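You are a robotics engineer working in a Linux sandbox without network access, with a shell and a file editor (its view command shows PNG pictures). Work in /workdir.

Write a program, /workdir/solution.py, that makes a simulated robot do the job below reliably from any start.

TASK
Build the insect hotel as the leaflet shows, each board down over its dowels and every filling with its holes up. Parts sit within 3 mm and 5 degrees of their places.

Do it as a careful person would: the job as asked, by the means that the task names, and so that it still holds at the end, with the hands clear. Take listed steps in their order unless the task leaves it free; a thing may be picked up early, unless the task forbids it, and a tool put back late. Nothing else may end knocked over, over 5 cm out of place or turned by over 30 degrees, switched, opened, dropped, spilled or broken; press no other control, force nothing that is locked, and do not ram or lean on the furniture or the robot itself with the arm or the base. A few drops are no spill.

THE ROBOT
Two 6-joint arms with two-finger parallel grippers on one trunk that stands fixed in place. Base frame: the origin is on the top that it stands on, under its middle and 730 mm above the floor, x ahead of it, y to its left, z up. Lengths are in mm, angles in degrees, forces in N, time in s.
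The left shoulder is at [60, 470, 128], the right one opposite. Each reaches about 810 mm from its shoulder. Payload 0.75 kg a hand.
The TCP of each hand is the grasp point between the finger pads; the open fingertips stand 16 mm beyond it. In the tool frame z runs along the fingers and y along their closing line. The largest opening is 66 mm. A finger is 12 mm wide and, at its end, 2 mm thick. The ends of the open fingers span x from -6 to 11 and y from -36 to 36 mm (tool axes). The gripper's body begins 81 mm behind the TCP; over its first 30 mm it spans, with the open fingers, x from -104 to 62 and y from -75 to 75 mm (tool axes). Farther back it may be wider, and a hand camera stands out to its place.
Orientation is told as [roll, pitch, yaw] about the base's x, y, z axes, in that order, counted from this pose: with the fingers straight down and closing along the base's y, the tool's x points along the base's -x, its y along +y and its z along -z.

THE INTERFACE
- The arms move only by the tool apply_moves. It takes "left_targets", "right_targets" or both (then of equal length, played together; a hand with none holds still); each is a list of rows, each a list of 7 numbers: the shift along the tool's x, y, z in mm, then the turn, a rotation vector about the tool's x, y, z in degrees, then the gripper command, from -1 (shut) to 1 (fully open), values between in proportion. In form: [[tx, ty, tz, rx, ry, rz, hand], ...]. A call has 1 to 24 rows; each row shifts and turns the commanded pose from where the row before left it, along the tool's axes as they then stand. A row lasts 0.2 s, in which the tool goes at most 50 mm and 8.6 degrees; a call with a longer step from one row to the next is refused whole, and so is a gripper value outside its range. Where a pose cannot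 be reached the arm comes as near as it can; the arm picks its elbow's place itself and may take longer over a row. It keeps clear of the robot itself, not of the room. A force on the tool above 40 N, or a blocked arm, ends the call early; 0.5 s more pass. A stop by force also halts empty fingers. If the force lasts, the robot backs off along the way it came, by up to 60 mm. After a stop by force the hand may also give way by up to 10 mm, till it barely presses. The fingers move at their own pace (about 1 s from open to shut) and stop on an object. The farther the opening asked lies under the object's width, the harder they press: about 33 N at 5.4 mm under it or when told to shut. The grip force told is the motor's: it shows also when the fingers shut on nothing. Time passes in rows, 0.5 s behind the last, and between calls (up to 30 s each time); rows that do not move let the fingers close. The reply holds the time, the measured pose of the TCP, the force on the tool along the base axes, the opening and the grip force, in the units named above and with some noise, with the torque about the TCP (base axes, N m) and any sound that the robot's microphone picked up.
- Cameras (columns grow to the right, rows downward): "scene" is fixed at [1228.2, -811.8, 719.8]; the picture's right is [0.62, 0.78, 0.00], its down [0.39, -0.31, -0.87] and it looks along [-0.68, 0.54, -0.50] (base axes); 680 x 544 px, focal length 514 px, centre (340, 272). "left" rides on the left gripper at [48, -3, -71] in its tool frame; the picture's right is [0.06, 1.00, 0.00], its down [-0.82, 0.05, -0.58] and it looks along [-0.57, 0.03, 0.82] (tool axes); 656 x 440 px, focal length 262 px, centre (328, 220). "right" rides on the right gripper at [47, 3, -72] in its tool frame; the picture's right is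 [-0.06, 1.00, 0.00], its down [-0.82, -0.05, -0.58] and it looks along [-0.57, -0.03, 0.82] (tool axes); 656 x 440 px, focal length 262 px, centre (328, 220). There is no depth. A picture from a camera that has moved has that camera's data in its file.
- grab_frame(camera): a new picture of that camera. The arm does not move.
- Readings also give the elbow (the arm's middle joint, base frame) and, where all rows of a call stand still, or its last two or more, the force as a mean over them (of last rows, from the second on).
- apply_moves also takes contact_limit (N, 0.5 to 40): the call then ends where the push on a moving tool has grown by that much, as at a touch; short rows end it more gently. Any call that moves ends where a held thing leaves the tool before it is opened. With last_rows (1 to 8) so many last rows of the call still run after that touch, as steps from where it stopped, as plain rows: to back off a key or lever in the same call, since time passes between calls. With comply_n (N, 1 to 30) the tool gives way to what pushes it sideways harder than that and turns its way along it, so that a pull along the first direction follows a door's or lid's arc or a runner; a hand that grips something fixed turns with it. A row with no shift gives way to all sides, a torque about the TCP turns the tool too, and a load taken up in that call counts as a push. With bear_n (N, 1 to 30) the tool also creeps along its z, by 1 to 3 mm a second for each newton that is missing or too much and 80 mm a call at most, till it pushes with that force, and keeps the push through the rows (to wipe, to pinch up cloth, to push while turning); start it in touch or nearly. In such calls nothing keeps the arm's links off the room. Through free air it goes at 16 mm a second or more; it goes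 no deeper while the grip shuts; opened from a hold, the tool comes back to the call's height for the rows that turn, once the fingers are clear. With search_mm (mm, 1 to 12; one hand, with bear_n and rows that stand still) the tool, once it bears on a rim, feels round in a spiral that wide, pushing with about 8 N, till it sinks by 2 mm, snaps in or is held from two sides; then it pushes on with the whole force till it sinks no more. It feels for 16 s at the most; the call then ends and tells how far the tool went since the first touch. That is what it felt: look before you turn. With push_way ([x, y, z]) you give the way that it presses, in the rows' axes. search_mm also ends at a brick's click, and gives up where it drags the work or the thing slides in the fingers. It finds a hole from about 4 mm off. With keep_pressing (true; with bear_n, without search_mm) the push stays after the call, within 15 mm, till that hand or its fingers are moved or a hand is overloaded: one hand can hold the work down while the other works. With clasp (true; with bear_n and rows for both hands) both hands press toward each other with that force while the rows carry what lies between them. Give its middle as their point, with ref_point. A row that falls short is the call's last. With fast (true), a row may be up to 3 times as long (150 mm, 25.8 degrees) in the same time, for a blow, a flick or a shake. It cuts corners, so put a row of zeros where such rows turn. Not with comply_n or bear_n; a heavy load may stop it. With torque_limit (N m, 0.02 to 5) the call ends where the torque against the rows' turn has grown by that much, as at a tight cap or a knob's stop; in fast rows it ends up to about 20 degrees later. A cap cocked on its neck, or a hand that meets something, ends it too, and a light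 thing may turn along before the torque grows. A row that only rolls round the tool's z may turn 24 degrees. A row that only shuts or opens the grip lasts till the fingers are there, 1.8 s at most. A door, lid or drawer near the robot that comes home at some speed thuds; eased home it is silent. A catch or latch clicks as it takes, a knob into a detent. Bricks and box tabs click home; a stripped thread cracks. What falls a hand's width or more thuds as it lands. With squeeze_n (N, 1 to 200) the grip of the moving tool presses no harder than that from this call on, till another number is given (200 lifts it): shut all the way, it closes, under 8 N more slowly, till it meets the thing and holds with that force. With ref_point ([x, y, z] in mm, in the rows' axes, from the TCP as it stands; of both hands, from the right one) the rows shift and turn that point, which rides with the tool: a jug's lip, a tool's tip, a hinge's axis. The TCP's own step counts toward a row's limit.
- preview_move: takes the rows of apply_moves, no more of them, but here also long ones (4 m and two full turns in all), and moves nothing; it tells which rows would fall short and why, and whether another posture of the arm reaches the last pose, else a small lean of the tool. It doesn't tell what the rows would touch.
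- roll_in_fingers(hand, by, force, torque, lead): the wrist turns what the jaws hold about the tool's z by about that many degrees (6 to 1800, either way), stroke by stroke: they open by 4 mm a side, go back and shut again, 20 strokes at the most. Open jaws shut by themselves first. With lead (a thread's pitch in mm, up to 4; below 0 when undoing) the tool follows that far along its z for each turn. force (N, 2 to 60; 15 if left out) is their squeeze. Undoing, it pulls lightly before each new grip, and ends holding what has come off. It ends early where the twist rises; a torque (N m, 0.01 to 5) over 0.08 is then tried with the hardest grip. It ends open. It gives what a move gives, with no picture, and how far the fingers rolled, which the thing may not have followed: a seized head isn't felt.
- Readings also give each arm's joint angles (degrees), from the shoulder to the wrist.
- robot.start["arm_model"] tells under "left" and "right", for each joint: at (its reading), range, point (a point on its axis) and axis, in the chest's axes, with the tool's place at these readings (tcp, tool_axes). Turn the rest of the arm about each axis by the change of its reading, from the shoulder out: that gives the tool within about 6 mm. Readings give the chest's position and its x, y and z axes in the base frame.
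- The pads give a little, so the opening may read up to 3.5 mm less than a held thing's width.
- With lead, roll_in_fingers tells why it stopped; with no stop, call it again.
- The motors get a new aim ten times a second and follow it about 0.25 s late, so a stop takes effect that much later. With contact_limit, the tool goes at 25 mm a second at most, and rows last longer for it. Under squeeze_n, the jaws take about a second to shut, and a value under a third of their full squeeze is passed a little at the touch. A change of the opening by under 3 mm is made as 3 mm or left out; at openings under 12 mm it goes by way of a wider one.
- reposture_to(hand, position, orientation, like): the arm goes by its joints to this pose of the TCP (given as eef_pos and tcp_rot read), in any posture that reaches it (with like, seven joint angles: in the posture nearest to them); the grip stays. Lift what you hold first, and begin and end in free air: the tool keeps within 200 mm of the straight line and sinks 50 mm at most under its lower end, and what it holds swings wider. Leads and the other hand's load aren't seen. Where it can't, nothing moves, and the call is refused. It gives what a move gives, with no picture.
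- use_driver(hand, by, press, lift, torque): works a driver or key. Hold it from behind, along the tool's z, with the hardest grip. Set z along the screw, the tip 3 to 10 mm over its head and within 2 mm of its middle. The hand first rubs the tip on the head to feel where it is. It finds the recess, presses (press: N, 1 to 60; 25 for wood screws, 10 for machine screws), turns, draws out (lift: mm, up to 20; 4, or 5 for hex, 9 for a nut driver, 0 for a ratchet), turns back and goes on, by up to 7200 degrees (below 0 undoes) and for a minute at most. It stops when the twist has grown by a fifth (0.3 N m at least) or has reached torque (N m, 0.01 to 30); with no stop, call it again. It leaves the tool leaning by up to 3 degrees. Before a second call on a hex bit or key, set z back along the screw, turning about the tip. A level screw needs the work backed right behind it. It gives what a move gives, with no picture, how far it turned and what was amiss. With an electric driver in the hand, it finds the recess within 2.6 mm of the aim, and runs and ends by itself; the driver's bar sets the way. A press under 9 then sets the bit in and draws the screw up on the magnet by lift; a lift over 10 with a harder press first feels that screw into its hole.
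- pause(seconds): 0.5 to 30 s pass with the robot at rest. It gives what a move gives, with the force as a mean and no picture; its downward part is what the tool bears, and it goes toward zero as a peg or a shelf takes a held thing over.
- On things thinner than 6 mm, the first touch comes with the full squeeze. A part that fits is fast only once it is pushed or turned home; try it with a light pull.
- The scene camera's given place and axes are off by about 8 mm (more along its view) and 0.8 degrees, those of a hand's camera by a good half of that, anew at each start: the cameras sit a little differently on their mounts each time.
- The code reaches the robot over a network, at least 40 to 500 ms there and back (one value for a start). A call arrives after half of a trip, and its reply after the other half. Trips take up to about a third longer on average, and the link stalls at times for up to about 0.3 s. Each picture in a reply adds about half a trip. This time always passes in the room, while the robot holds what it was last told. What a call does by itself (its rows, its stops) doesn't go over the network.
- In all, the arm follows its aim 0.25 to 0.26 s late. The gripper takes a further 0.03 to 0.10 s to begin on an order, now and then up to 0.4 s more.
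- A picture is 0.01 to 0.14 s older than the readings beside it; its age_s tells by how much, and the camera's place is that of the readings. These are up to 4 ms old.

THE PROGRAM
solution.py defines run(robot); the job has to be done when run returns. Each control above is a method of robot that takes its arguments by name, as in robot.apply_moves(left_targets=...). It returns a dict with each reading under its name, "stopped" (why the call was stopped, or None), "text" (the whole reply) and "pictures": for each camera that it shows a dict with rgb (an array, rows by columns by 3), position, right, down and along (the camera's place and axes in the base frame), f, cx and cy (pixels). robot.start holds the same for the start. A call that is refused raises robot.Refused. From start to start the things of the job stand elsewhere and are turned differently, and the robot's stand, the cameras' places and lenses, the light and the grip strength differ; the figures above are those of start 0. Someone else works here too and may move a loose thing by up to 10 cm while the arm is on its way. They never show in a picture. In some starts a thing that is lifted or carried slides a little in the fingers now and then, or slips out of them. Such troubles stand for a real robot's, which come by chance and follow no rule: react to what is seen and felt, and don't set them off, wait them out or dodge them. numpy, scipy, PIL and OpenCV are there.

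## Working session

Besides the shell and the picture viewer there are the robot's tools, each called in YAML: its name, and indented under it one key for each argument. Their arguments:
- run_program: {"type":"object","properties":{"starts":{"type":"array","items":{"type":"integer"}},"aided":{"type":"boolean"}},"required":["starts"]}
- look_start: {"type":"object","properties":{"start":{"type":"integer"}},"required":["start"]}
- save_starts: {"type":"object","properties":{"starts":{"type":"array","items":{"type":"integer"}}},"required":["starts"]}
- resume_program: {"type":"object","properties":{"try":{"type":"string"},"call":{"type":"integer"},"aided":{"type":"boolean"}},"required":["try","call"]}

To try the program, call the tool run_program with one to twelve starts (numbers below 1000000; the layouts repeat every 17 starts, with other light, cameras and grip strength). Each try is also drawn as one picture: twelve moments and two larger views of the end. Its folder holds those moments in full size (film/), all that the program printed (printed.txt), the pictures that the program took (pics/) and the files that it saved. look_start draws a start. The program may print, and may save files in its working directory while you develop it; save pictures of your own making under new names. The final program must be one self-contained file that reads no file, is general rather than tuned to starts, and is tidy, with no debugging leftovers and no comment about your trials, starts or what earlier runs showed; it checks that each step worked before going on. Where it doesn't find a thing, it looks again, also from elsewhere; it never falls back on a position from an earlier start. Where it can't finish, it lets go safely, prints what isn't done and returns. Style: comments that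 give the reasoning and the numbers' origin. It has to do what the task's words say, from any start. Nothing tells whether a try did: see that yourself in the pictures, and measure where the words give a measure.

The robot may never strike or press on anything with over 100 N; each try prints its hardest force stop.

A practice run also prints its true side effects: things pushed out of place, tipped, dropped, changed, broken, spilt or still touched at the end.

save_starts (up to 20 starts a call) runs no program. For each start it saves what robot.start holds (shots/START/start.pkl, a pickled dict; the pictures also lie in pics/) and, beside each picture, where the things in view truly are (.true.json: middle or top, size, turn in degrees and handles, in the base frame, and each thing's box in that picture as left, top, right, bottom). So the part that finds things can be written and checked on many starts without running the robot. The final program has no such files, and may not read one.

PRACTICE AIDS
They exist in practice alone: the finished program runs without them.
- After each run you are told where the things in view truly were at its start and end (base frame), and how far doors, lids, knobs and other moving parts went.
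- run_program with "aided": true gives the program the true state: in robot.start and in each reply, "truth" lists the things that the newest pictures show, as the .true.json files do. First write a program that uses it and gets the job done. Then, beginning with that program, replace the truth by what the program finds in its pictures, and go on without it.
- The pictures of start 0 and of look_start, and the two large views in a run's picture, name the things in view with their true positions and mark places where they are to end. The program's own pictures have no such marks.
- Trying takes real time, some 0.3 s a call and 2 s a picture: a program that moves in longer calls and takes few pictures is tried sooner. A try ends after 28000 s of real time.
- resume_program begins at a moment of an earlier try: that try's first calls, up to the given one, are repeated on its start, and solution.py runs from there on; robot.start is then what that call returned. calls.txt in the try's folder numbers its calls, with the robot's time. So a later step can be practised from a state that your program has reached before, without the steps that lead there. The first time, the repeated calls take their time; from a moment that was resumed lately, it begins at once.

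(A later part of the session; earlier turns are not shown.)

View /workdir/w/m0.png

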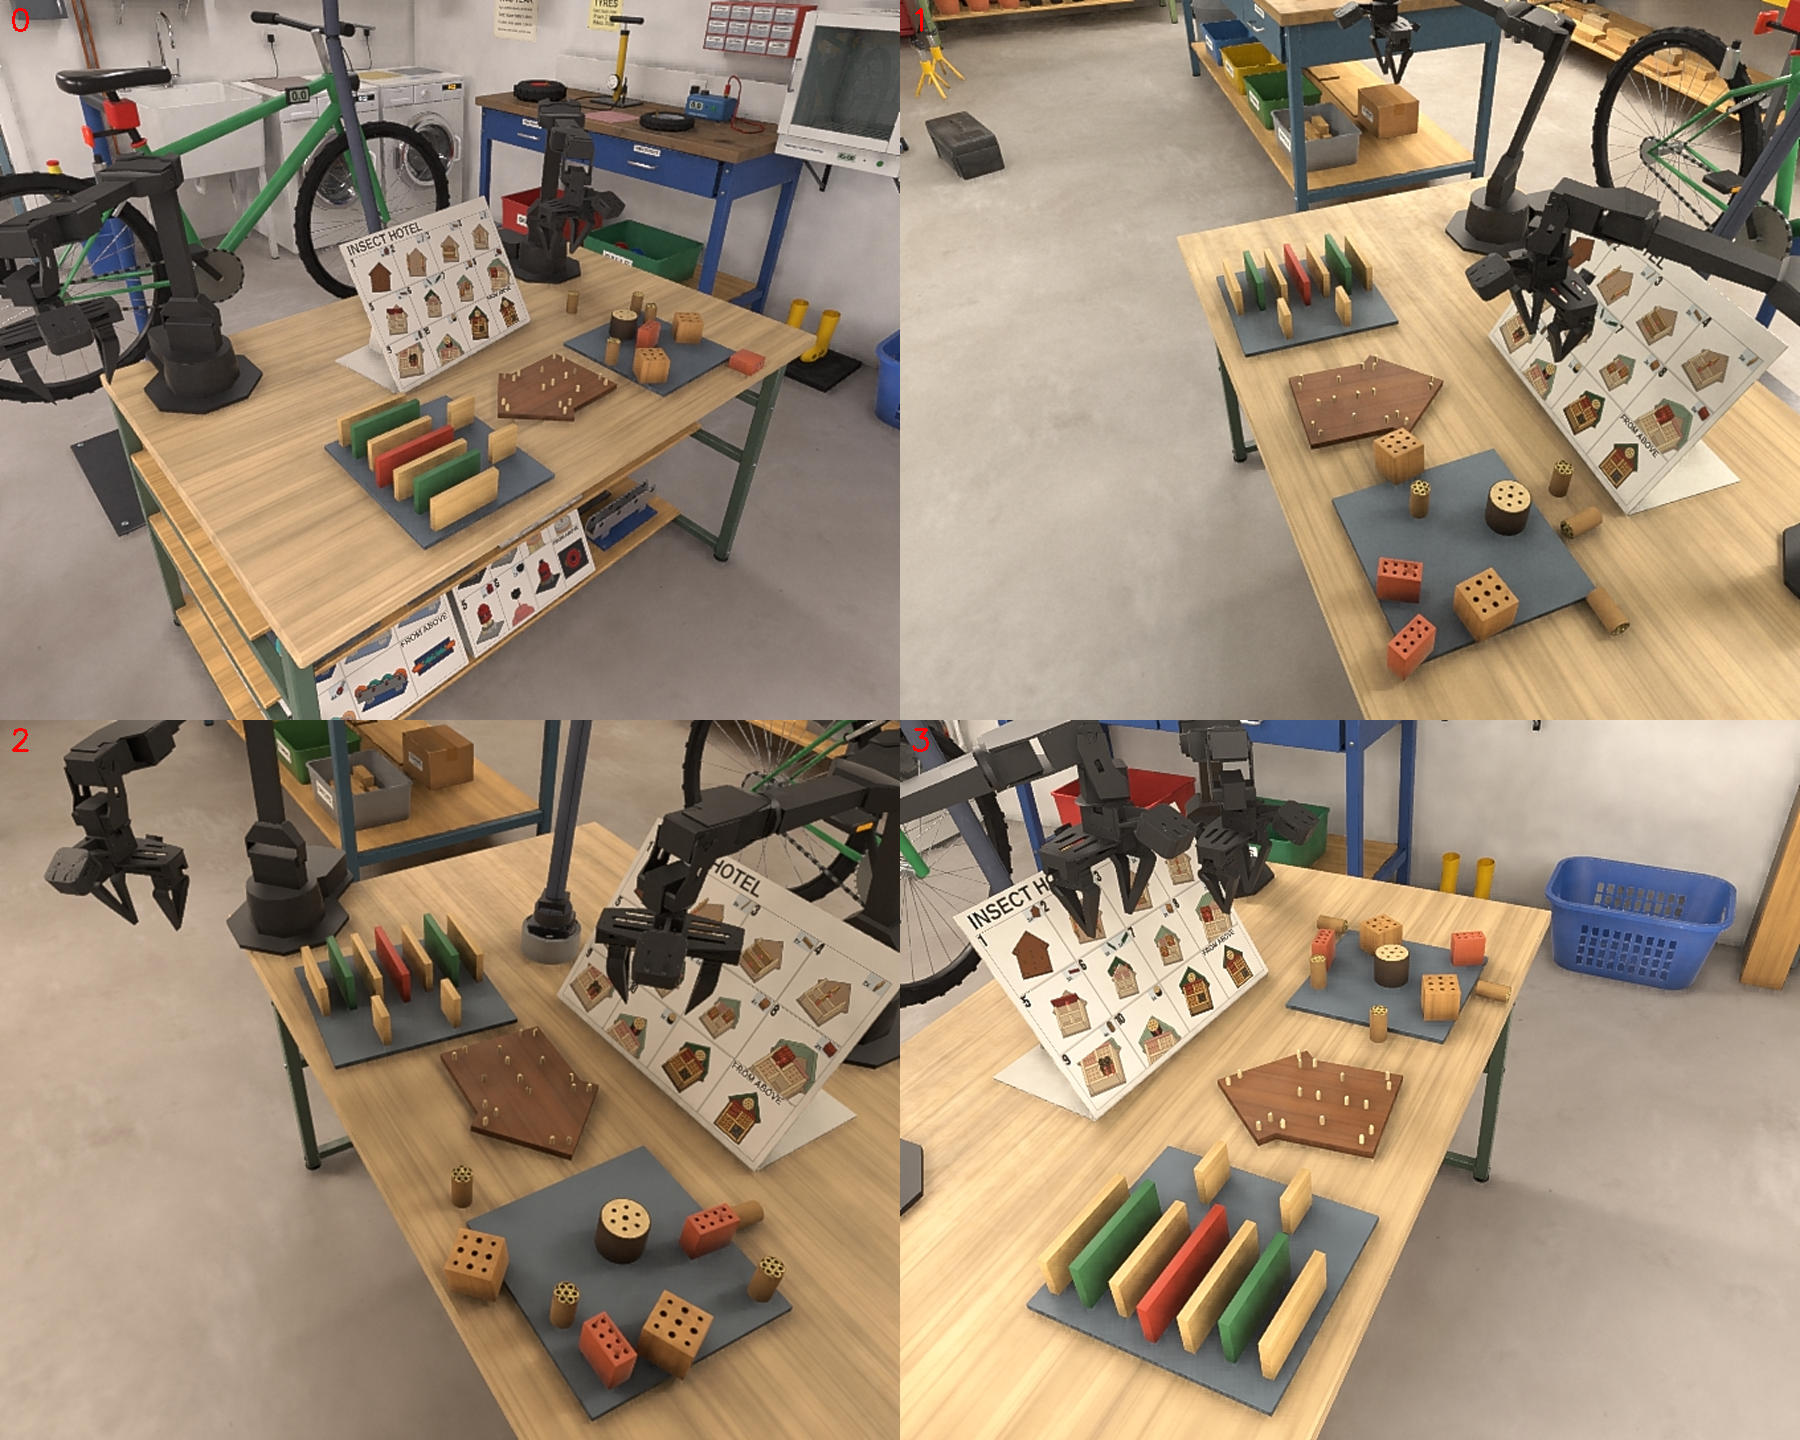

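View /workdir/w/m1.png

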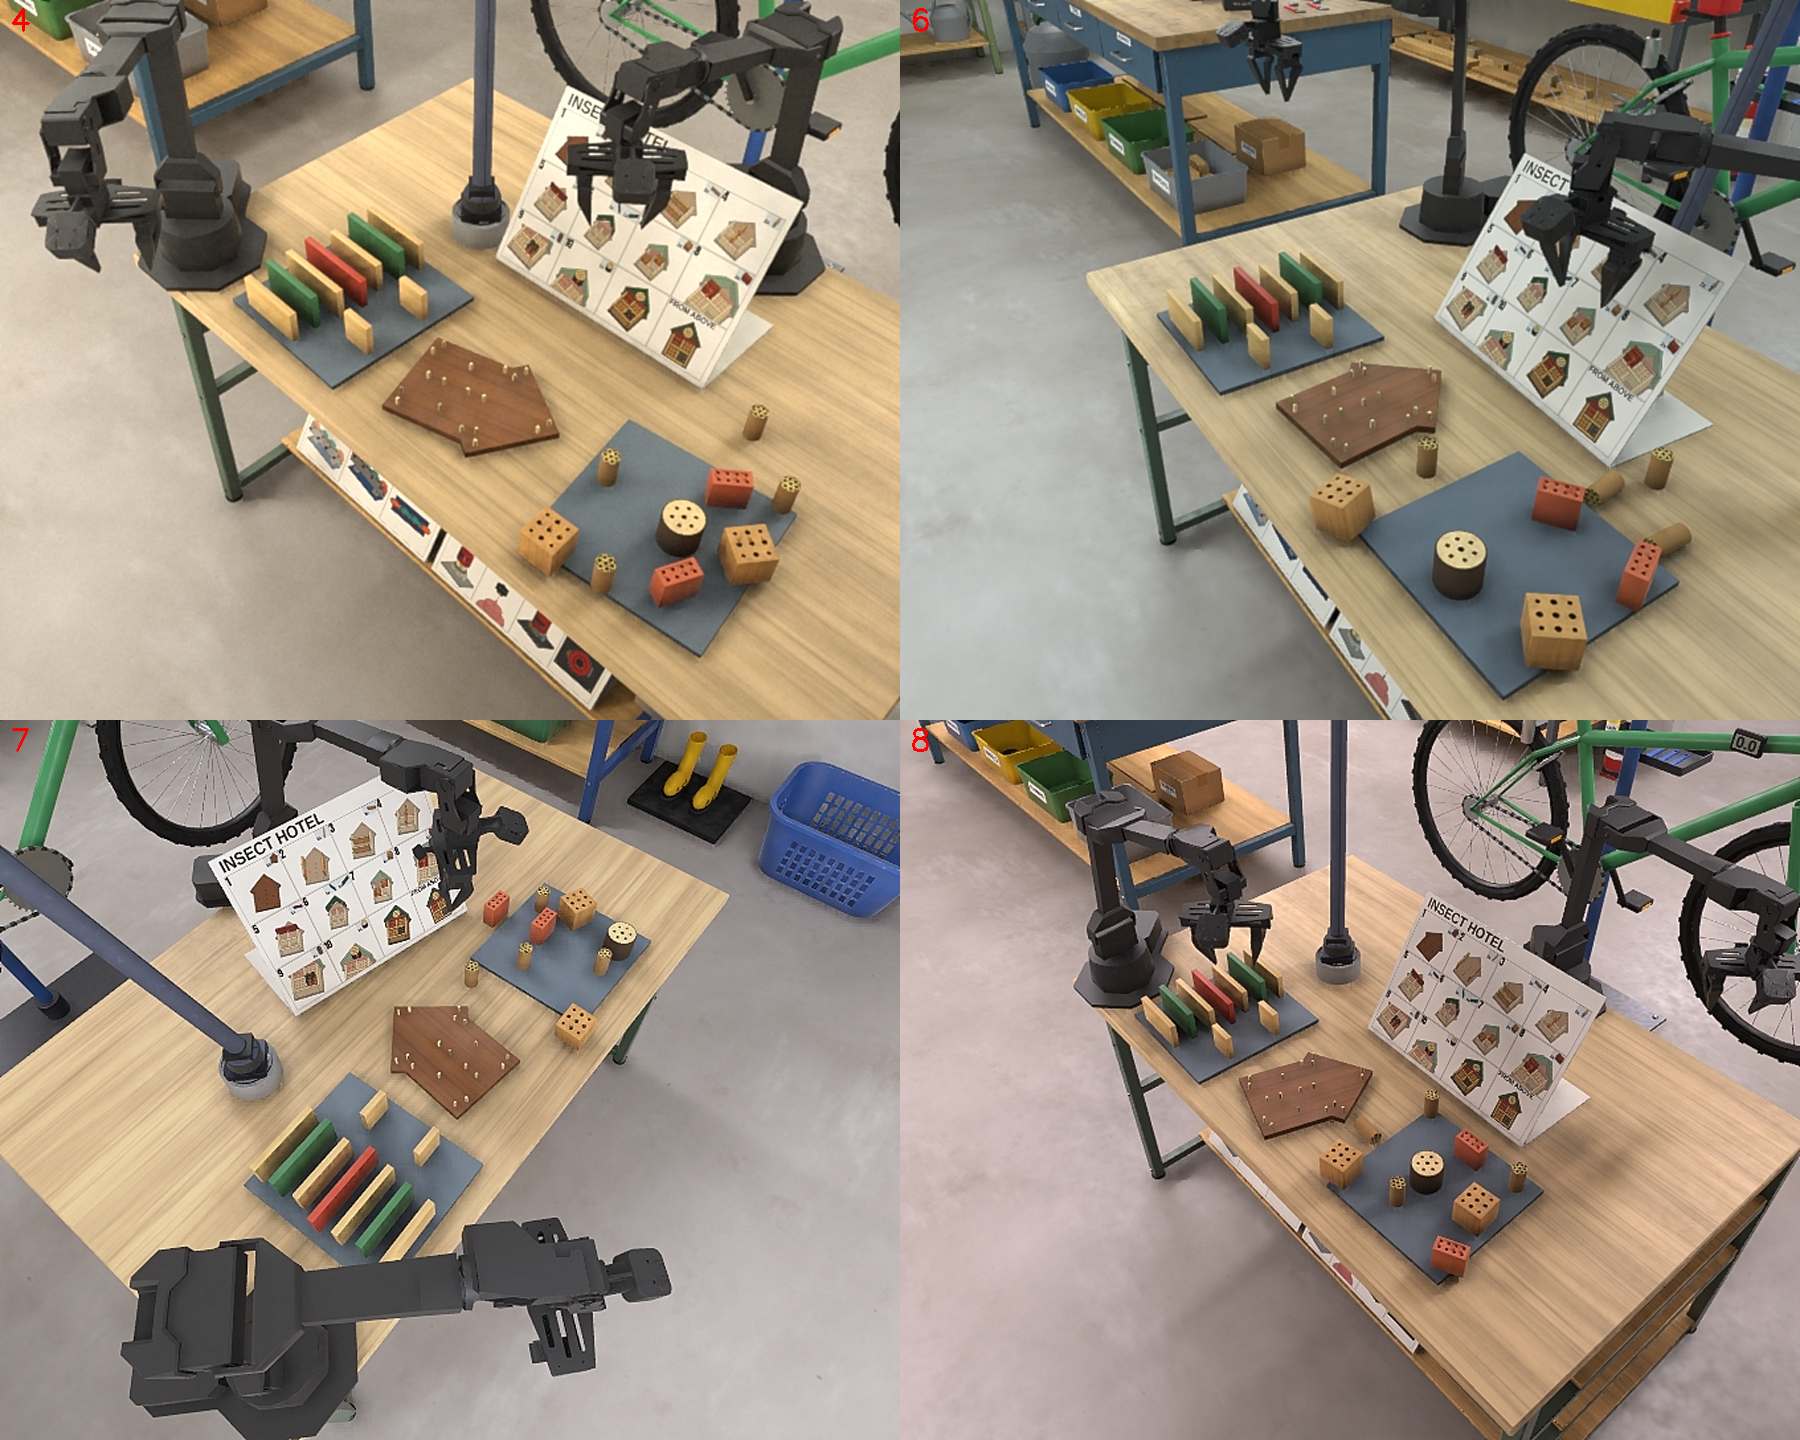

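View /workdir/w/m2.png

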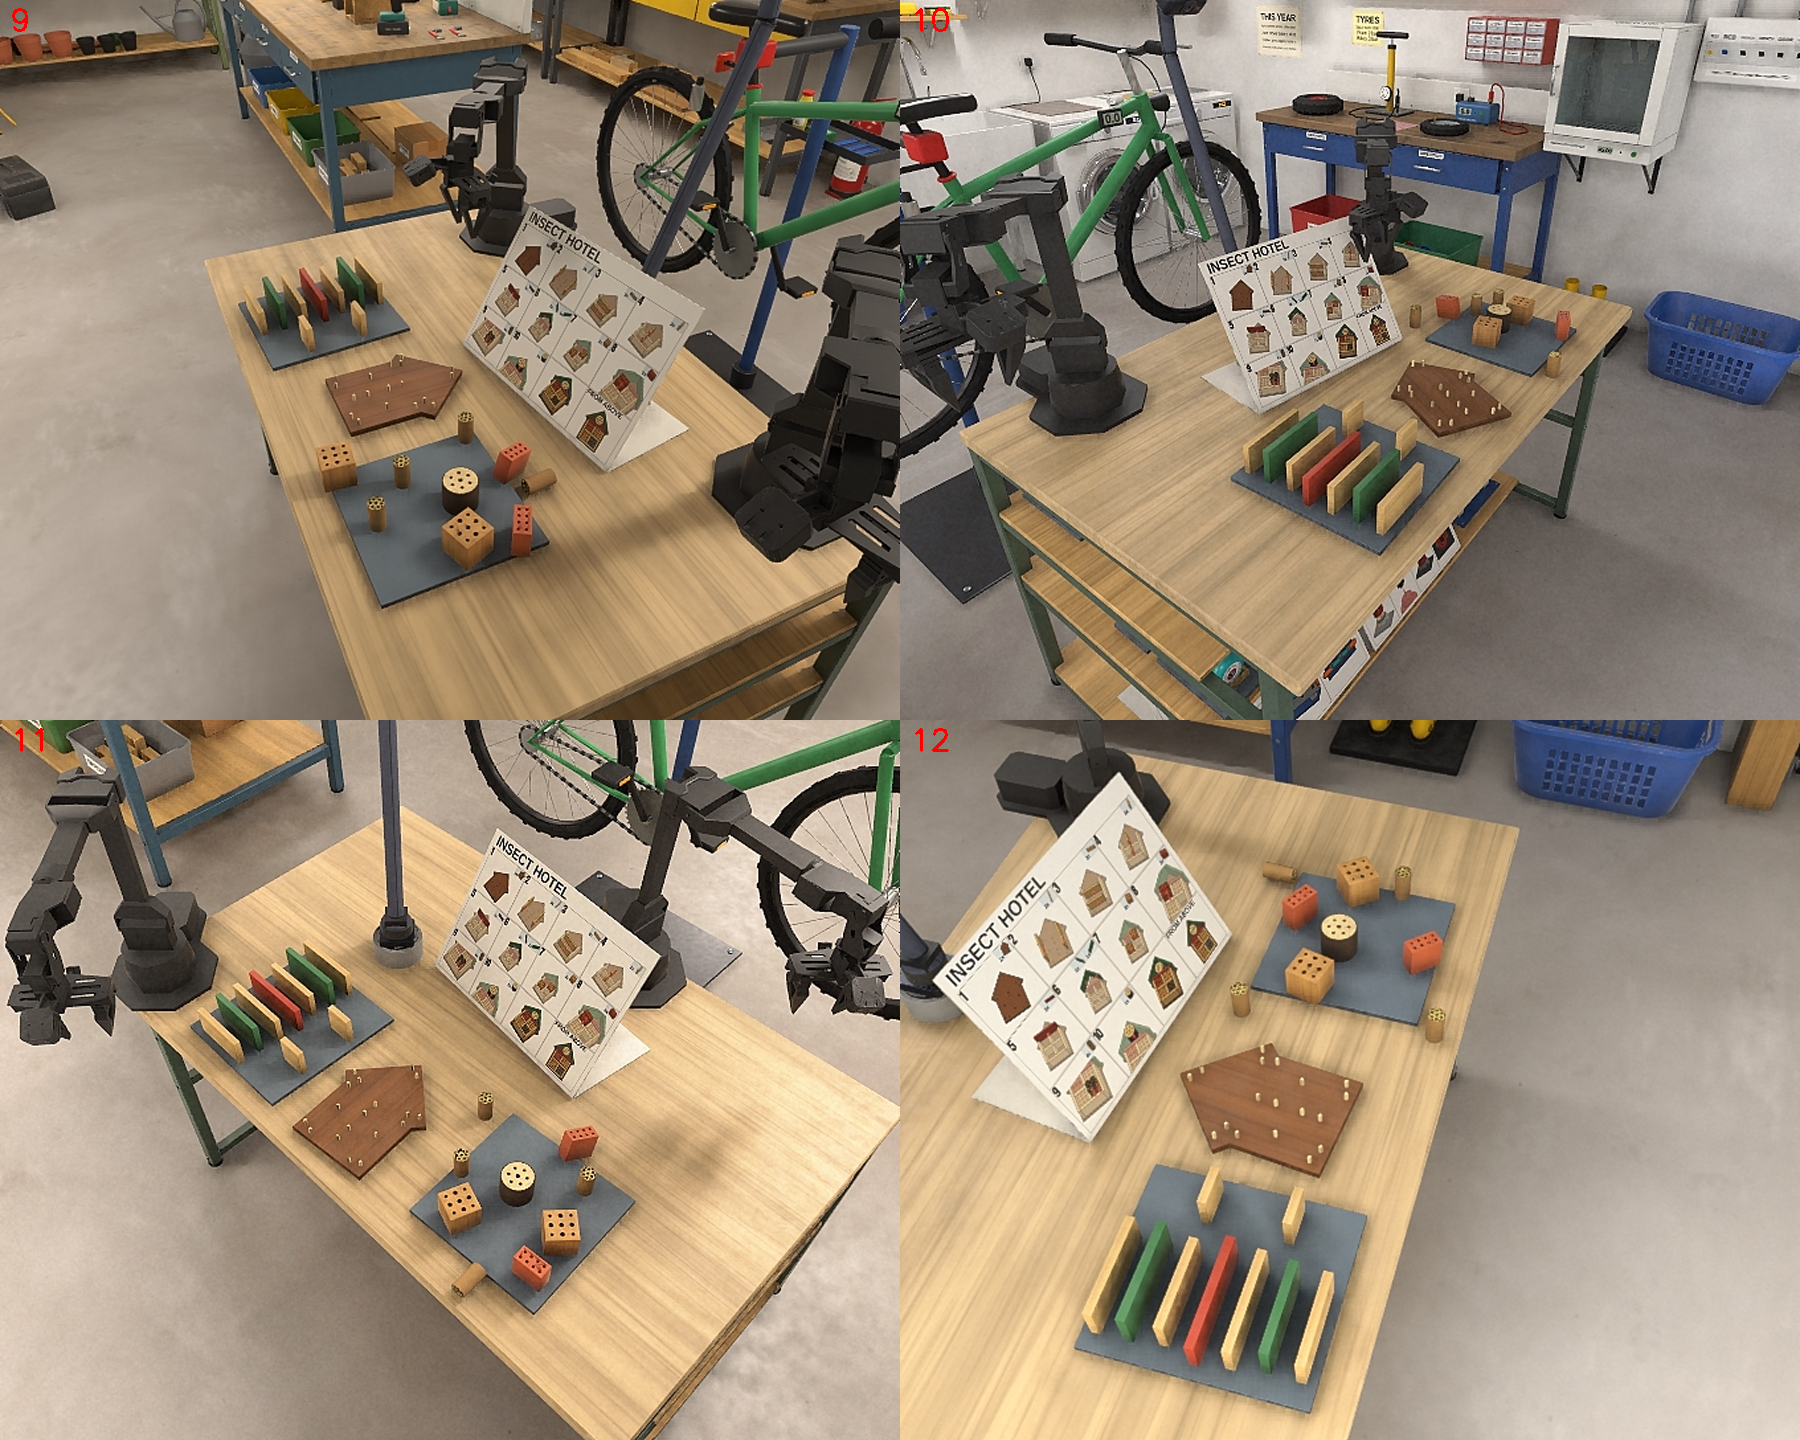

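View /workdir/w/m3.png

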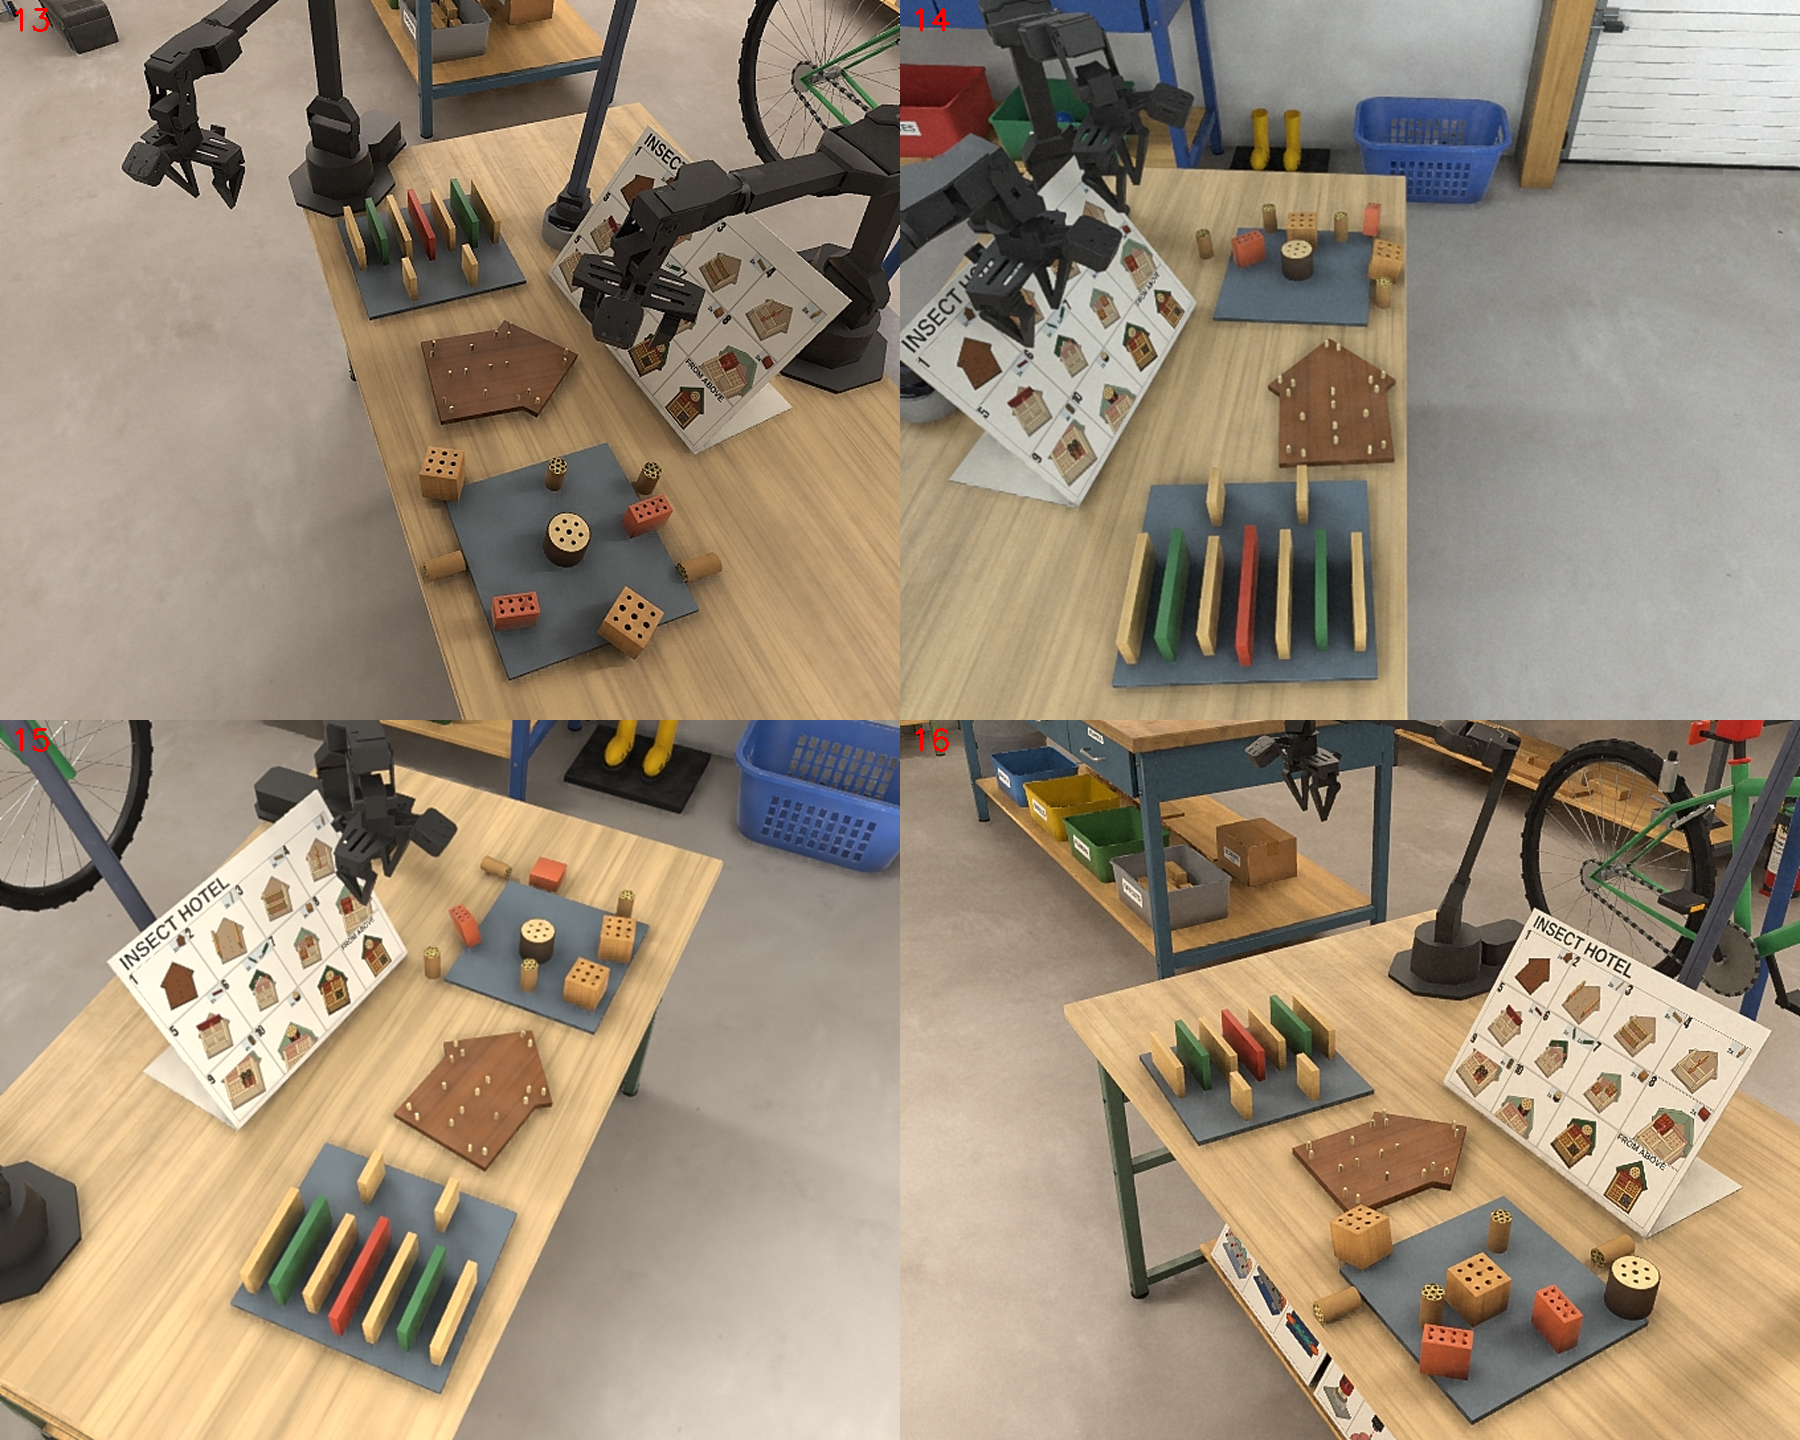

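```bash
cd /workdir; cat > w/lst.py <<'E'
import json
S=[0,1,2,3,4,6,7,8,9,10,11,12,13,14,15,16]
for s in S:
    T={}
    for c in ['scene','left','right']:
        for t in json.load(open(f'shots/{s}/pics/000_{c}.true.json'))['things']:
            T[(t['name'],tuple(t['centre']))]=t
    print('start',s)
    for k in sorted(T):
        t=T[k]
        if ('board' in t['name'] or 'divider' in t['name']) and not ('back' in t['name'] or 'ceiling' in t['name']): continue
        print('   ',t['name'][-12:],[int(v) for v in t['centre']],int(t['yaw']),t['tilt'],end=';')
    print()
E
python3 w/lst.py
```

```text
start 0
    y nest brick [513, 322, 34] -79 0;    y nest brick [687, 423, 13] -86 90;    d nest block [543, 420, 34] -45 0;    d nest block [592, 225, 34] 143 0;    l back board [498, 23, 12] -178 0;    eiling board [532, -309, 37] 88 0;    reed bundle [399, 432, 34] 131 0;    reed bundle [509, 209, 34] 33 0;
start 1
    y nest brick [623, 264, 34] 150 0;    y nest brick [646, 347, 34] -156 0;    d nest block [538, 75, 31] 101 11;    d nest block [542, 331, 34] 97 0;    l back board [515, -78, 12] 85 0;    eiling board [531, -424, 37] 88 0;    reed bundle [352, 261, 13] -83 90;    reed bundle [546, 160, 34] -97 0;
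start 2
    y nest brick [546, 301, 34] 130 0;    y nest brick [722, 216, 34] 46 0;    d nest block [664, 65, 31] 88 9;    d nest block [684, 277, 34] 162 0;    l back board [369, 51, 12] -49 0;    eiling board [171, -224, 37] 39 0;    reed bundle [563, 16, 25] 170 0;    reed bundle [686, 165, 34] -79 0;
start 3
    y nest brick [397, 231, 34] 98 0;    y nest brick [619, 324, 34] 30 0;    d nest block [470, 309, 34] 149 0;    d nest block [621, 166, 34] 113 0;    l back board [509, -101, 12] 96 0;    eiling board [532, -425, 37] 88 0;    reed bundle [554, 76, 25] 149 0;    reed bundle [686, 246, 13] 87 90;
start 4
    y nest brick [574, 317, 34] -96 0;    y nest brick [715, 226, 34] -70 0;    d nest block [657, 74, 34] -133 0;    d nest block [674, 321, 34] -83 0;    l back board [403, -2, 12] -29 0;    eiling board [151, -235, 37] 43 0;    reed bundle [541, 163, 34] -175 0;    reed bundle [704, 140, 34] -177 0;
start 6
    y nest brick [490, 262, 34] 126 0;    y nest brick [495, 387, 34] -155 0;    d nest block [624, 388, 34] 143 0;    d nest block [705, 124, 30] 108 12;    l back board [537, -46, 12] 93 0;    eiling board [570, -357, 37] 89 0;    reed bundle [408, 360, 13] -94 90;    reed bundle [563, 105, 25] -142 0;
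start 7
    y nest brick [481, 320, 25] -137 0;    y nest brick [564, 254, 34] -135 0;    d nest block [579, 16, 30] -137 12;    d nest block [640, 292, 34] 114 0;    l back board [333, 17, 12] 38 0;    eiling board [157, -242, 37] 47 0;    reed bundle [515, 184, 34] 133 0;    reed bundle [660, 153, 34] 48 0;
start 8
    y nest brick [528, 279, 34] 47 0;    y nest brick [743, 243, 34] -109 0;    d nest block [575, 59, 34] 56 0;    d nest block [652, 284, 34] 51 0;    l back board [377, -12, 12] 27 0;    eiling board [150, -248, 37] 44 0;    reed bundle [476, 97, 13] 130 90;    reed bundle [626, 157, 34] 134 0;
start 9
    y nest brick [428, 261, 32] 23 15;    y nest brick [479, 389, 34] 60 0;    d nest block [556, 370, 34] 19 0;    d nest block [683, 157, 34] -96 0;    l back board [510, -11, 12] 90 0;    eiling board [579, -349, 37] 94 0;    reed bundle [594, 211, 34] -53 0;    reed bundle [658, 275, 34] 93 0;
start 10
    y nest brick [421, 282, 30] 169 12;    y nest brick [681, 351, 34] -66 0;    d nest block [558, 215, 34] 103 0;    d nest block [570, 363, 34] 94 0;    l back board [581, -27, 12] 62 0;    eiling board [579, -370, 37] 93 0;    reed bundle [472, 328, 34] 84 0;    reed bundle [729, 181, 25] 141 0;
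start 11
    y nest brick [495, 320, 32] -69 15;    y nest brick [722, 229, 34] 48 0;    d nest block [619, 121, 34] 114 0;    d nest block [662, 277, 34] 91 0;    l back board [401, -26, 12] 50 0;    eiling board [169, -225, 37] 44 0;    reed bundle [534, 125, 34] 153 0;    reed bundle [730, 135, 13] -133 90;
start 12
    y nest brick [471, 300, 34] 62 0;    y nest brick [678, 260, 34] 44 0;    d nest block [529, 167, 34] -13 0;    d nest block [542, 382, 34] -51 0;    l back board [523, -50, 12] 85 0;    eiling board [571, -354, 37] 91 0;    reed bundle [612, 399, 34] 150 0;    reed bundle [728, 135, 25] -78 0;
start 13
    y nest brick [518, 301, 34] 136 0;    y nest brick [713, 192, 34] 124 0;    d nest block [582, 27, 32] 104 11;    d nest block [663, 322, 34] 78 0;    l back board [355, 24, 12] 39 0;    eiling board [135, -245, 37] 44 0;    reed bundle [513, 168, 34] -43 0;    reed bundle [693, 85, 13] 45 90;
start 14
    y nest brick [429, 353, 34] -144 0;    y nest brick [649, 464, 32] 83 20;    d nest block [520, 413, 34] 94 0;    d nest block [676, 338, 30] 176 11;    l back board [604, 32, 12] 7 0;    eiling board [531, -301, 37] 95 0;    reed bundle [454, 451, 34] -64 0;    reed bundle [675, 256, 25] 163 0;
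start 15
    y nest brick [380, 296, 32] -40 16;    y nest brick [448, 493, 13] 1 90;    d nest block [608, 259, 34] -3 0;    d nest block [617, 373, 34] 15 0;    l back board [542, 34, 12] -9 0;    eiling board [533, -322, 37] 93 0;    reed bundle [357, 470, 13] -98 90;    reed bundle [520, 237, 34] 89 0;
start 16
    y nest brick [499, 312, 34] 84 0;    y nest brick [633, 285, 34] -43 0;    d nest block [546, 230, 34] -90 0;    d nest block [611, 83, 32] 9 15;    l back board [461, -55, 12] 88 0;    eiling board [531, -385, 37] 86 0;    reed bundle [608, 225, 34] 93 0;    reed bundle [686, 148, 13] -94 90;
```

```bash
cd /workdir; cat > w/base.py <<'E'
import numpy as np, time, pickle, os
from scipy.spatial.transform import Rotation as Rot
R0=np.diag([-1.,1,-1])
def rpy(r,p,y): return Rot.from_euler('xyz',[r,p,y],degrees=True).as_matrix()@R0
class A:
    def __init__(s,robot,side):
        s.r=robot;s.side=side;s.last=robot.start;s.g=1.0
        s.cp,s.cR=s.pose()
    def pose(s): return np.array(s.last[s.side+'_eef_pos'],float),rpy(*s.last[s.side+'_tcp_rot'])
    def rows(s,p,R,g=None,step=40,ang=8,via=None):
        rv=Rot.from_matrix(s.cR.T@R).as_rotvec()
        n=int(max(1,np.ceil(np.linalg.norm(p-s.cp)/step),np.ceil(np.degrees(np.linalg.norm(rv))/ang)))
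        if g is not None: s.g=g
        out=[];Rk=s.cR
        for i in range(n):
            out.append([*map(float,Rk.T@(p-s.cp)/n),*map(float,np.degrees(rv)/n),s.g])
            Rk=Rk@Rot.from_rotvec(rv/n).as_matrix()
        s.cp=np.array(p,float);s.cR=R
        return out
    def go(s,p,R,g=None,step=40,ang=8,**k):
        rows=s.rows(np.array(p,float),R,g,step,ang)
        while rows:
            t=time.time()
            s.last=s.r.apply_moves(**{s.side+'_targets':rows[:24]},**k);rows=rows[24:]
            L=s.last;d=s.side
            print(d,'cmd',np.round(s.cp,1),'got',L[d+'_eef_pos'],L[d+'_tcp_rot'],'F',L[d+'_ft_force'],'op',L[d+'_opening'],L[d+'_finger_force'],'t',L['clock'],L['stopped'],list(L['pictures']),'real %.1f'%(time.time()-t))
        return s.last
    def snap(s,name,cam=None):
        t=time.time()
        r=s.r.grab_frame(camera=cam or s.side)
        pickle.dump(r,open(name+'.pkl','wb'))
        print('snap',name,'real %.1f'%(time.time()-t))
        return r
E
cat w/base.py > solution.py; cat >> solution.py <<'E'
def run(robot):
    print(os.getcwd(),[m for m in dir(robot) if not m.startswith('_')])
    a=A(robot,'left')
    p,R=a.pose()
    for i in range(2): a.go(p,R)
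    print(a.last['text'])
    a.go([500,100,250],rpy(0,0,0))
    print(a.snap('a0')['text'])
    a.go([500,60,220],rpy(0,0,-90))
    a.snap('a1')
    a.go([480,60,220],rpy(0,0,-179))
    a.snap('a2')
    a.go([400,60,200],rpy(0,-15,-179))
    a.snap('a3')
    a.go([380,120,130],rpy(0,-15,-179))
    a.snap('a4')
    a.go([380,0,130],rpy(0,-15,-179))
    a.snap('a5')
    a.go([480,23,130],rpy(0,20,-179))
    a.snap('a6')
    a.go([500,23,130],rpy(0,20,-90))
    a.snap('a7')
    a.go([500,23,130],rpy(0,20,0))
    a.snap('a8')
    a.go([500,23,130],rpy(0,20,0),g=-1)
    a.snap('a9')
    print(robot.preview_move(left_targets=[[0,0,0,0,0,170,1],[-300,0,0,0,0,0,1]])['text'])
E
```

```text
(no output)
```

run_program:
  starts: [0]
  aided: true

```text
start 0: the program ran to its end; ended at 18 s after 23 calls; force stops 0; side effects: none; picture: runs/003_start0/film.png
truly, at the start (base frame, mm): hotel back board middle [498.0, 23.0, 12.0], turned -178.0 degrees; hotel side board middle [574.0, -310.0, 37.0], turned 88.0 degrees; hotel side board middle [407.0, -306.0, 37.0], turned 88.0 degrees; hotel cross board middle [490.0, -308.0, 37.0], turned 88.0 degrees; hotel cross board middle [658.0, -312.0, 37.0], turned 88.0 degrees; hotel divider middle [596.0, -179.0, 37.0], turned 88.0 degrees; hotel divider middle [486.0, -176.0, 37.0], turned 88.0 degrees; hotel ceiling board middle [532.0, -309.0, 37.0], turned 88.0 degrees; long roof board middle [449.0, -307.0, 41.0], turned 88.0 degrees; short roof board middle [616.0, -311.0, 41.0], turned 88.0 degrees; drilled nest block middle [592.0, 225.0, 34.0], turned 143.0 degrees; drilled nest block middle [543.0, 420.0, 34.0], turned -45.0 degrees; clay nest brick middle [513.0, 322.0, 34.0], turned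 -79.0 degrees; clay nest brick middle [687.0, 423.0, 13.0], turned -86.0 degrees; reed bundle middle [399.0, 432.0, 34.0], turned 131.0 degrees; reed bundle middle [509.0, 209.0, 34.0], turned 33.0 degrees
truly, at the end (base frame, mm): hotel back board middle [498.0, 23.0, 12.0], turned -178.0 degrees; hotel side board middle [574.0, -310.0, 37.0], turned 88.0 degrees; hotel side board middle [407.0, -306.0, 37.0], turned 88.0 degrees; hotel cross board middle [490.0, -308.0, 37.0], turned 88.0 degrees; hotel cross board middle [658.0, -312.0, 37.0], turned 88.0 degrees; hotel divider middle [596.0, -179.0, 37.0], turned 88.0 degrees; hotel divider middle [486.0, -176.0, 37.0], turned 88.0 degrees; hotel ceiling board middle [532.0, -309.0, 37.0], turned 88.0 degrees; long roof board middle [449.0, -307.0, 41.0], turned 88.0 degrees; short roof board middle [616.0, -311.0, 41.0], turned 88.0 degrees; drilled nest block middle [592.0, 225.0, 34.0], turned 143.0 degrees; drilled nest block middle [543.0, 420.0, 34.0], turned -45.0 degrees; clay nest brick middle [513.0, 322.0, 34.0], turned -79.0 degrees; clay nest brick middle [687.0, 423.0, 13.0], turned -86.0 degrees; reed bundle middle [399.0, 432.0, 34.0], turned 131.0 degrees; reed bundle middle [509.0, 209.0, 34.0], turned 33.0 degrees
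[372.0, 191.9, 214.1] [0.4, 0.3, 0.0] F [-1.6, 2.3, -2.1] op 66.0 0.1 t 1.7 None [] real 0.7
clock: 1.7
left_eef_pos: [372.0, 191.9, 214.1]
left_tcp_rot: [0.4, 0.3, 0.0]
left_ft_force: [-1.6, 2.3, -2.1]
left_mean force: [-1.44, 1.09, -1.38]
left_moment: [-0.12, -0.13, 0.03]
left_opening: 66.0
left_finger_force: 0.1
left_joint angles: [41.8, 11.8, 0.0, 77.4, -0.1, 91.3, 41.7]
left_elbow: [149.2, 389.9, 409.9]
right_eef_pos: [336.8, -707.2, 234.6]
right_tcp_rot: [1.3, 1.8, 0.0]
right_ft_force: [-0.1, -0.4, 0.4]
right_mean force: [0.17, -0.1, -0.12]
right_moment: [0.0, -0.02, 0.02]
right_opening: 66.0
right_finger_force: 0.1
right_joint angles: [-40.5, 2.5, 0.0, 85.8, -0.2, 94.0, -40.5]
right_elbow: [115.0, -517.0, 425.0]
left joints allow a turn about the tool's z of: [210.0, -130.0]
chest position: [0.1, 0.0, 128.0]
chest axes: [[1.0, 0.0, 0.0], [0.0, 1.0, 0.0], [0.0, 0.0, 1.0]]
left cmd [500. 100. 250.] got [453.1, 131.0, 246.0] [-0.6, -0.8, -0.1] F [-0.5, -0.5, 1.5] op 66.0 0.1 t 3.3 None [] real 1.5
snap a0 real 0.6
taken
left cmd [500.  60. 220.] got [454.4, 123.0, 231.9] [0.0, -0.4, -25.7] F [-2.9, 2.8, 0.1] op 66.0 0.1 t 5.0 None [] real 1.5
snap a1 real 0.7
left cmd [480.  60. 220.] got [449.5, 114.2, 224.7] [0.1, 0.3, -74.1] F [-1.1, 1.3, -0.3] op 66.0 0.0 t 7.5 None [] real 2.3
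snap a2 real 0.7
left cmd [400.  60. 200.] got [450.8, 100.4, 223.2] [0.1, -2.9, -74.5] F [-1.7, 2.0, 0.4] op 66.0 0.1 t 8.5 None [] real 0.9
snap a3 real 0.6
left cmd [380. 120. 130.] got [394.8, 78.9, 132.6] [-0.9, -1.4, -74.5] F [7.8, -7.9, 1.0] op 66.0 0.0 t 10.2 None [] real 1.4
snap a4 real 0.9
left cmd [380.   0. 130.] got [502.5, 104.3, 154.9] [0.6, -4.0, -74.5] F [-3.8, 3.4, 0.0] op 66.0 0.0 t 11.8 None [] real 1.4
snap a5 real 0.6
left cmd [480.  23. 130.] got [498.4, 115.0, 151.6] [0.1, -0.2, -74.2] F [-1.1, 1.1, -0.6] op 66.0 0.0 t 12.8 None [] real 0.9
snap a6 real 0.6
left cmd [500.  23. 130.] got [495.0, 117.1, 147.6] [-2.4, 0.1, -67.6] F [-1.1, 0.7, 0.0] op 66.0 0.0 t 14.1 None [] real 1.1
snap a7 real 0.6
left cmd [500.  23. 130.] got [493.2, 117.6, 150.8] [-3.3, 0.1, -64.4] F [-1.7, 1.2, 0.6] op 66.0 0.0 t 15.2 None [] real 0.9
snap a8 real 0.8
left cmd [500.  23. 130.] got [492.1, 118.9, 149.8] [-3.6, 0.5, -64.3] F [-1.5, 0.9, 0.0] op 0.0 25.6 t 17.1 None [] real 1.5
snap a9 real 0.6
left hand would fall short: row 1, 2 (row 1: joint 3, 6 at its end (1 is at the shoulder); short by 1.0 mm and 19.0 degrees; another posture of the arm reaches the last pose)
```

```bash
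cd /workdir; ls runs/003_start0 runs/003_start0/*/; head -5 runs/003_start0/printed.txt; cat runs/003_start0/calls.txt | head -8
```

```text
runs/003_start0:
a0.pkl
a1.pkl
a2.pkl
a3.pkl
a4.pkl
a5.pkl
a6.pkl
a7.pkl
a8.pkl
a9.pkl
calls.txt
film
film.png
pics
printed.txt
solution.py

runs/003_start0/film/:
00_0s.png
01_0s.png
02_5s.png
03_5s.png
04_5s.png
05_10s.png
06_10s.png
07_15s.png
08_15s.png
09_15s.png
10_18s.png
11_18s.png

runs/003_start0/pics/:
000_left.json
000_left.png
000_right.json
000_right.png
000_scene.json
000_scene.png
004_left.json
004_left.png
006_left.json
006_left.png
009_left.json
009_left.png
011_left.json
011_left.png
014_left.json
014_left.png
016_left.json
016_left.png
018_left.json
018_left.png
020_left.json
020_left.png
023_left.json
023_left.png
025_left.json
025_left.png
/workdir/runs/003_start0 ['Refused', 'start']
left cmd [372.  191.8 213.9] got [372.0, 191.9, 214.0] [0.4, 0.3, 0.0] F [-1.9, 2.0, -1.9] op 66.0 0.1 t 0.8 None [] real 0.8
left cmd [372.  191.8 213.9] got [372.0, 191.9, 214.1] [0.4, 0.3, 0.0] F [-1.6, 2.3, -2.1] op 66.0 0.1 t 1.7 None [] real 0.7
clock: 1.7
left_eef_pos: [372.0, 191.9, 214.1]
1 0.8 s apply_moves
2 1.7 s apply_moves
3 3.3 s apply_moves
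4 3.4 s grab_frame
5 5.0 s apply_moves
6 5.1 s grab_frame
7 7.5 s apply_moves
8 7.6 s grab_frame
```

View /workdir/runs/003_start0/film.png

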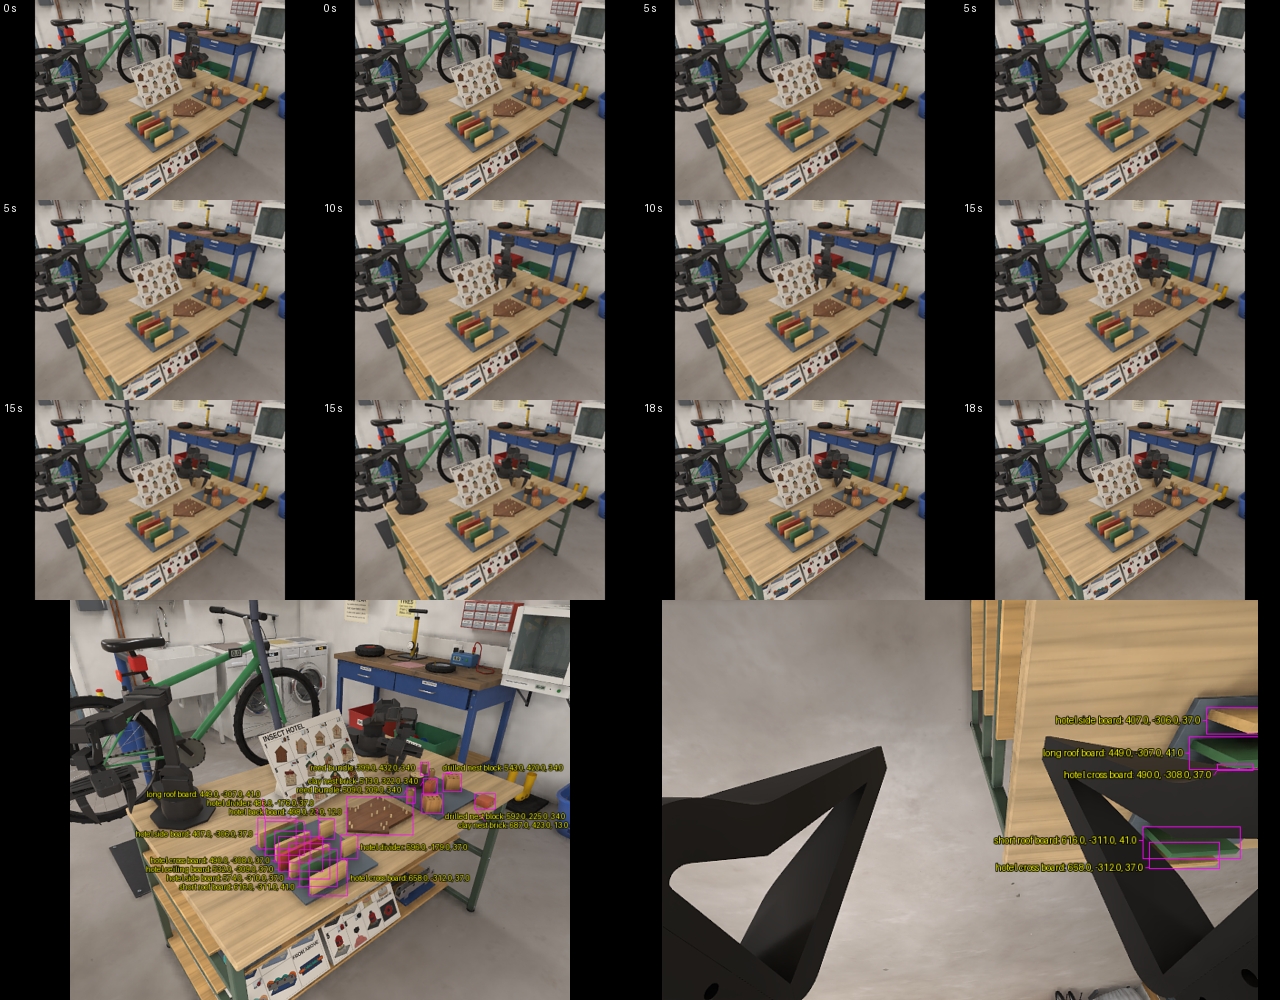

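```bash
cd /workdir; cat > w/show.py <<'E'
import sys,pickle,numpy as np,cv2
from PIL import Image
def load(f):
    if f.endswith('.pkl'):
        d=pickle.load(open(f,'rb')); return list(d['pictures'].values())[0]['rgb']
    return np.array(Image.open(f).convert('RGB'))
def tile(ims,cols=2,sc=1.0,out='w/v.png',labels=None):
    ims=[cv2.resize(i,None,fx=sc,fy=sc,interpolation=cv2.INTER_CUBIC if sc>=1 else cv2.INTER_AREA) for i in ims]
    h=max(i.shape[0] for i in ims);w=max(i.shape[1] for i in ims)
    rows=(len(ims)+cols-1)//cols
    o=np.zeros((rows*h,cols*w,3),np.uint8)
    for k,i in enumerate(ims):
        i=i.copy()
        if labels: cv2.putText(i,str(labels[k]),(4,16),0,0.5,(255,255,0),1)
        o[k//cols*h:k//cols*h+i.shape[0],k%cols*w:k%cols*w+i.shape[1]]=i
    Image.fromarray(o).save(out)
if __name__=='__main__':
    cols=int(sys.argv[1]);sc=float(sys.argv[2]);F=sys.argv[3:]
    tile([load(f) for f in F],cols,sc,labels=[f.split('/')[-1] for f in F])
E
python3 w/show.py 2 1 runs/003_start0/a{3,4,5,9}.pkl
```

```text
(no output)
```

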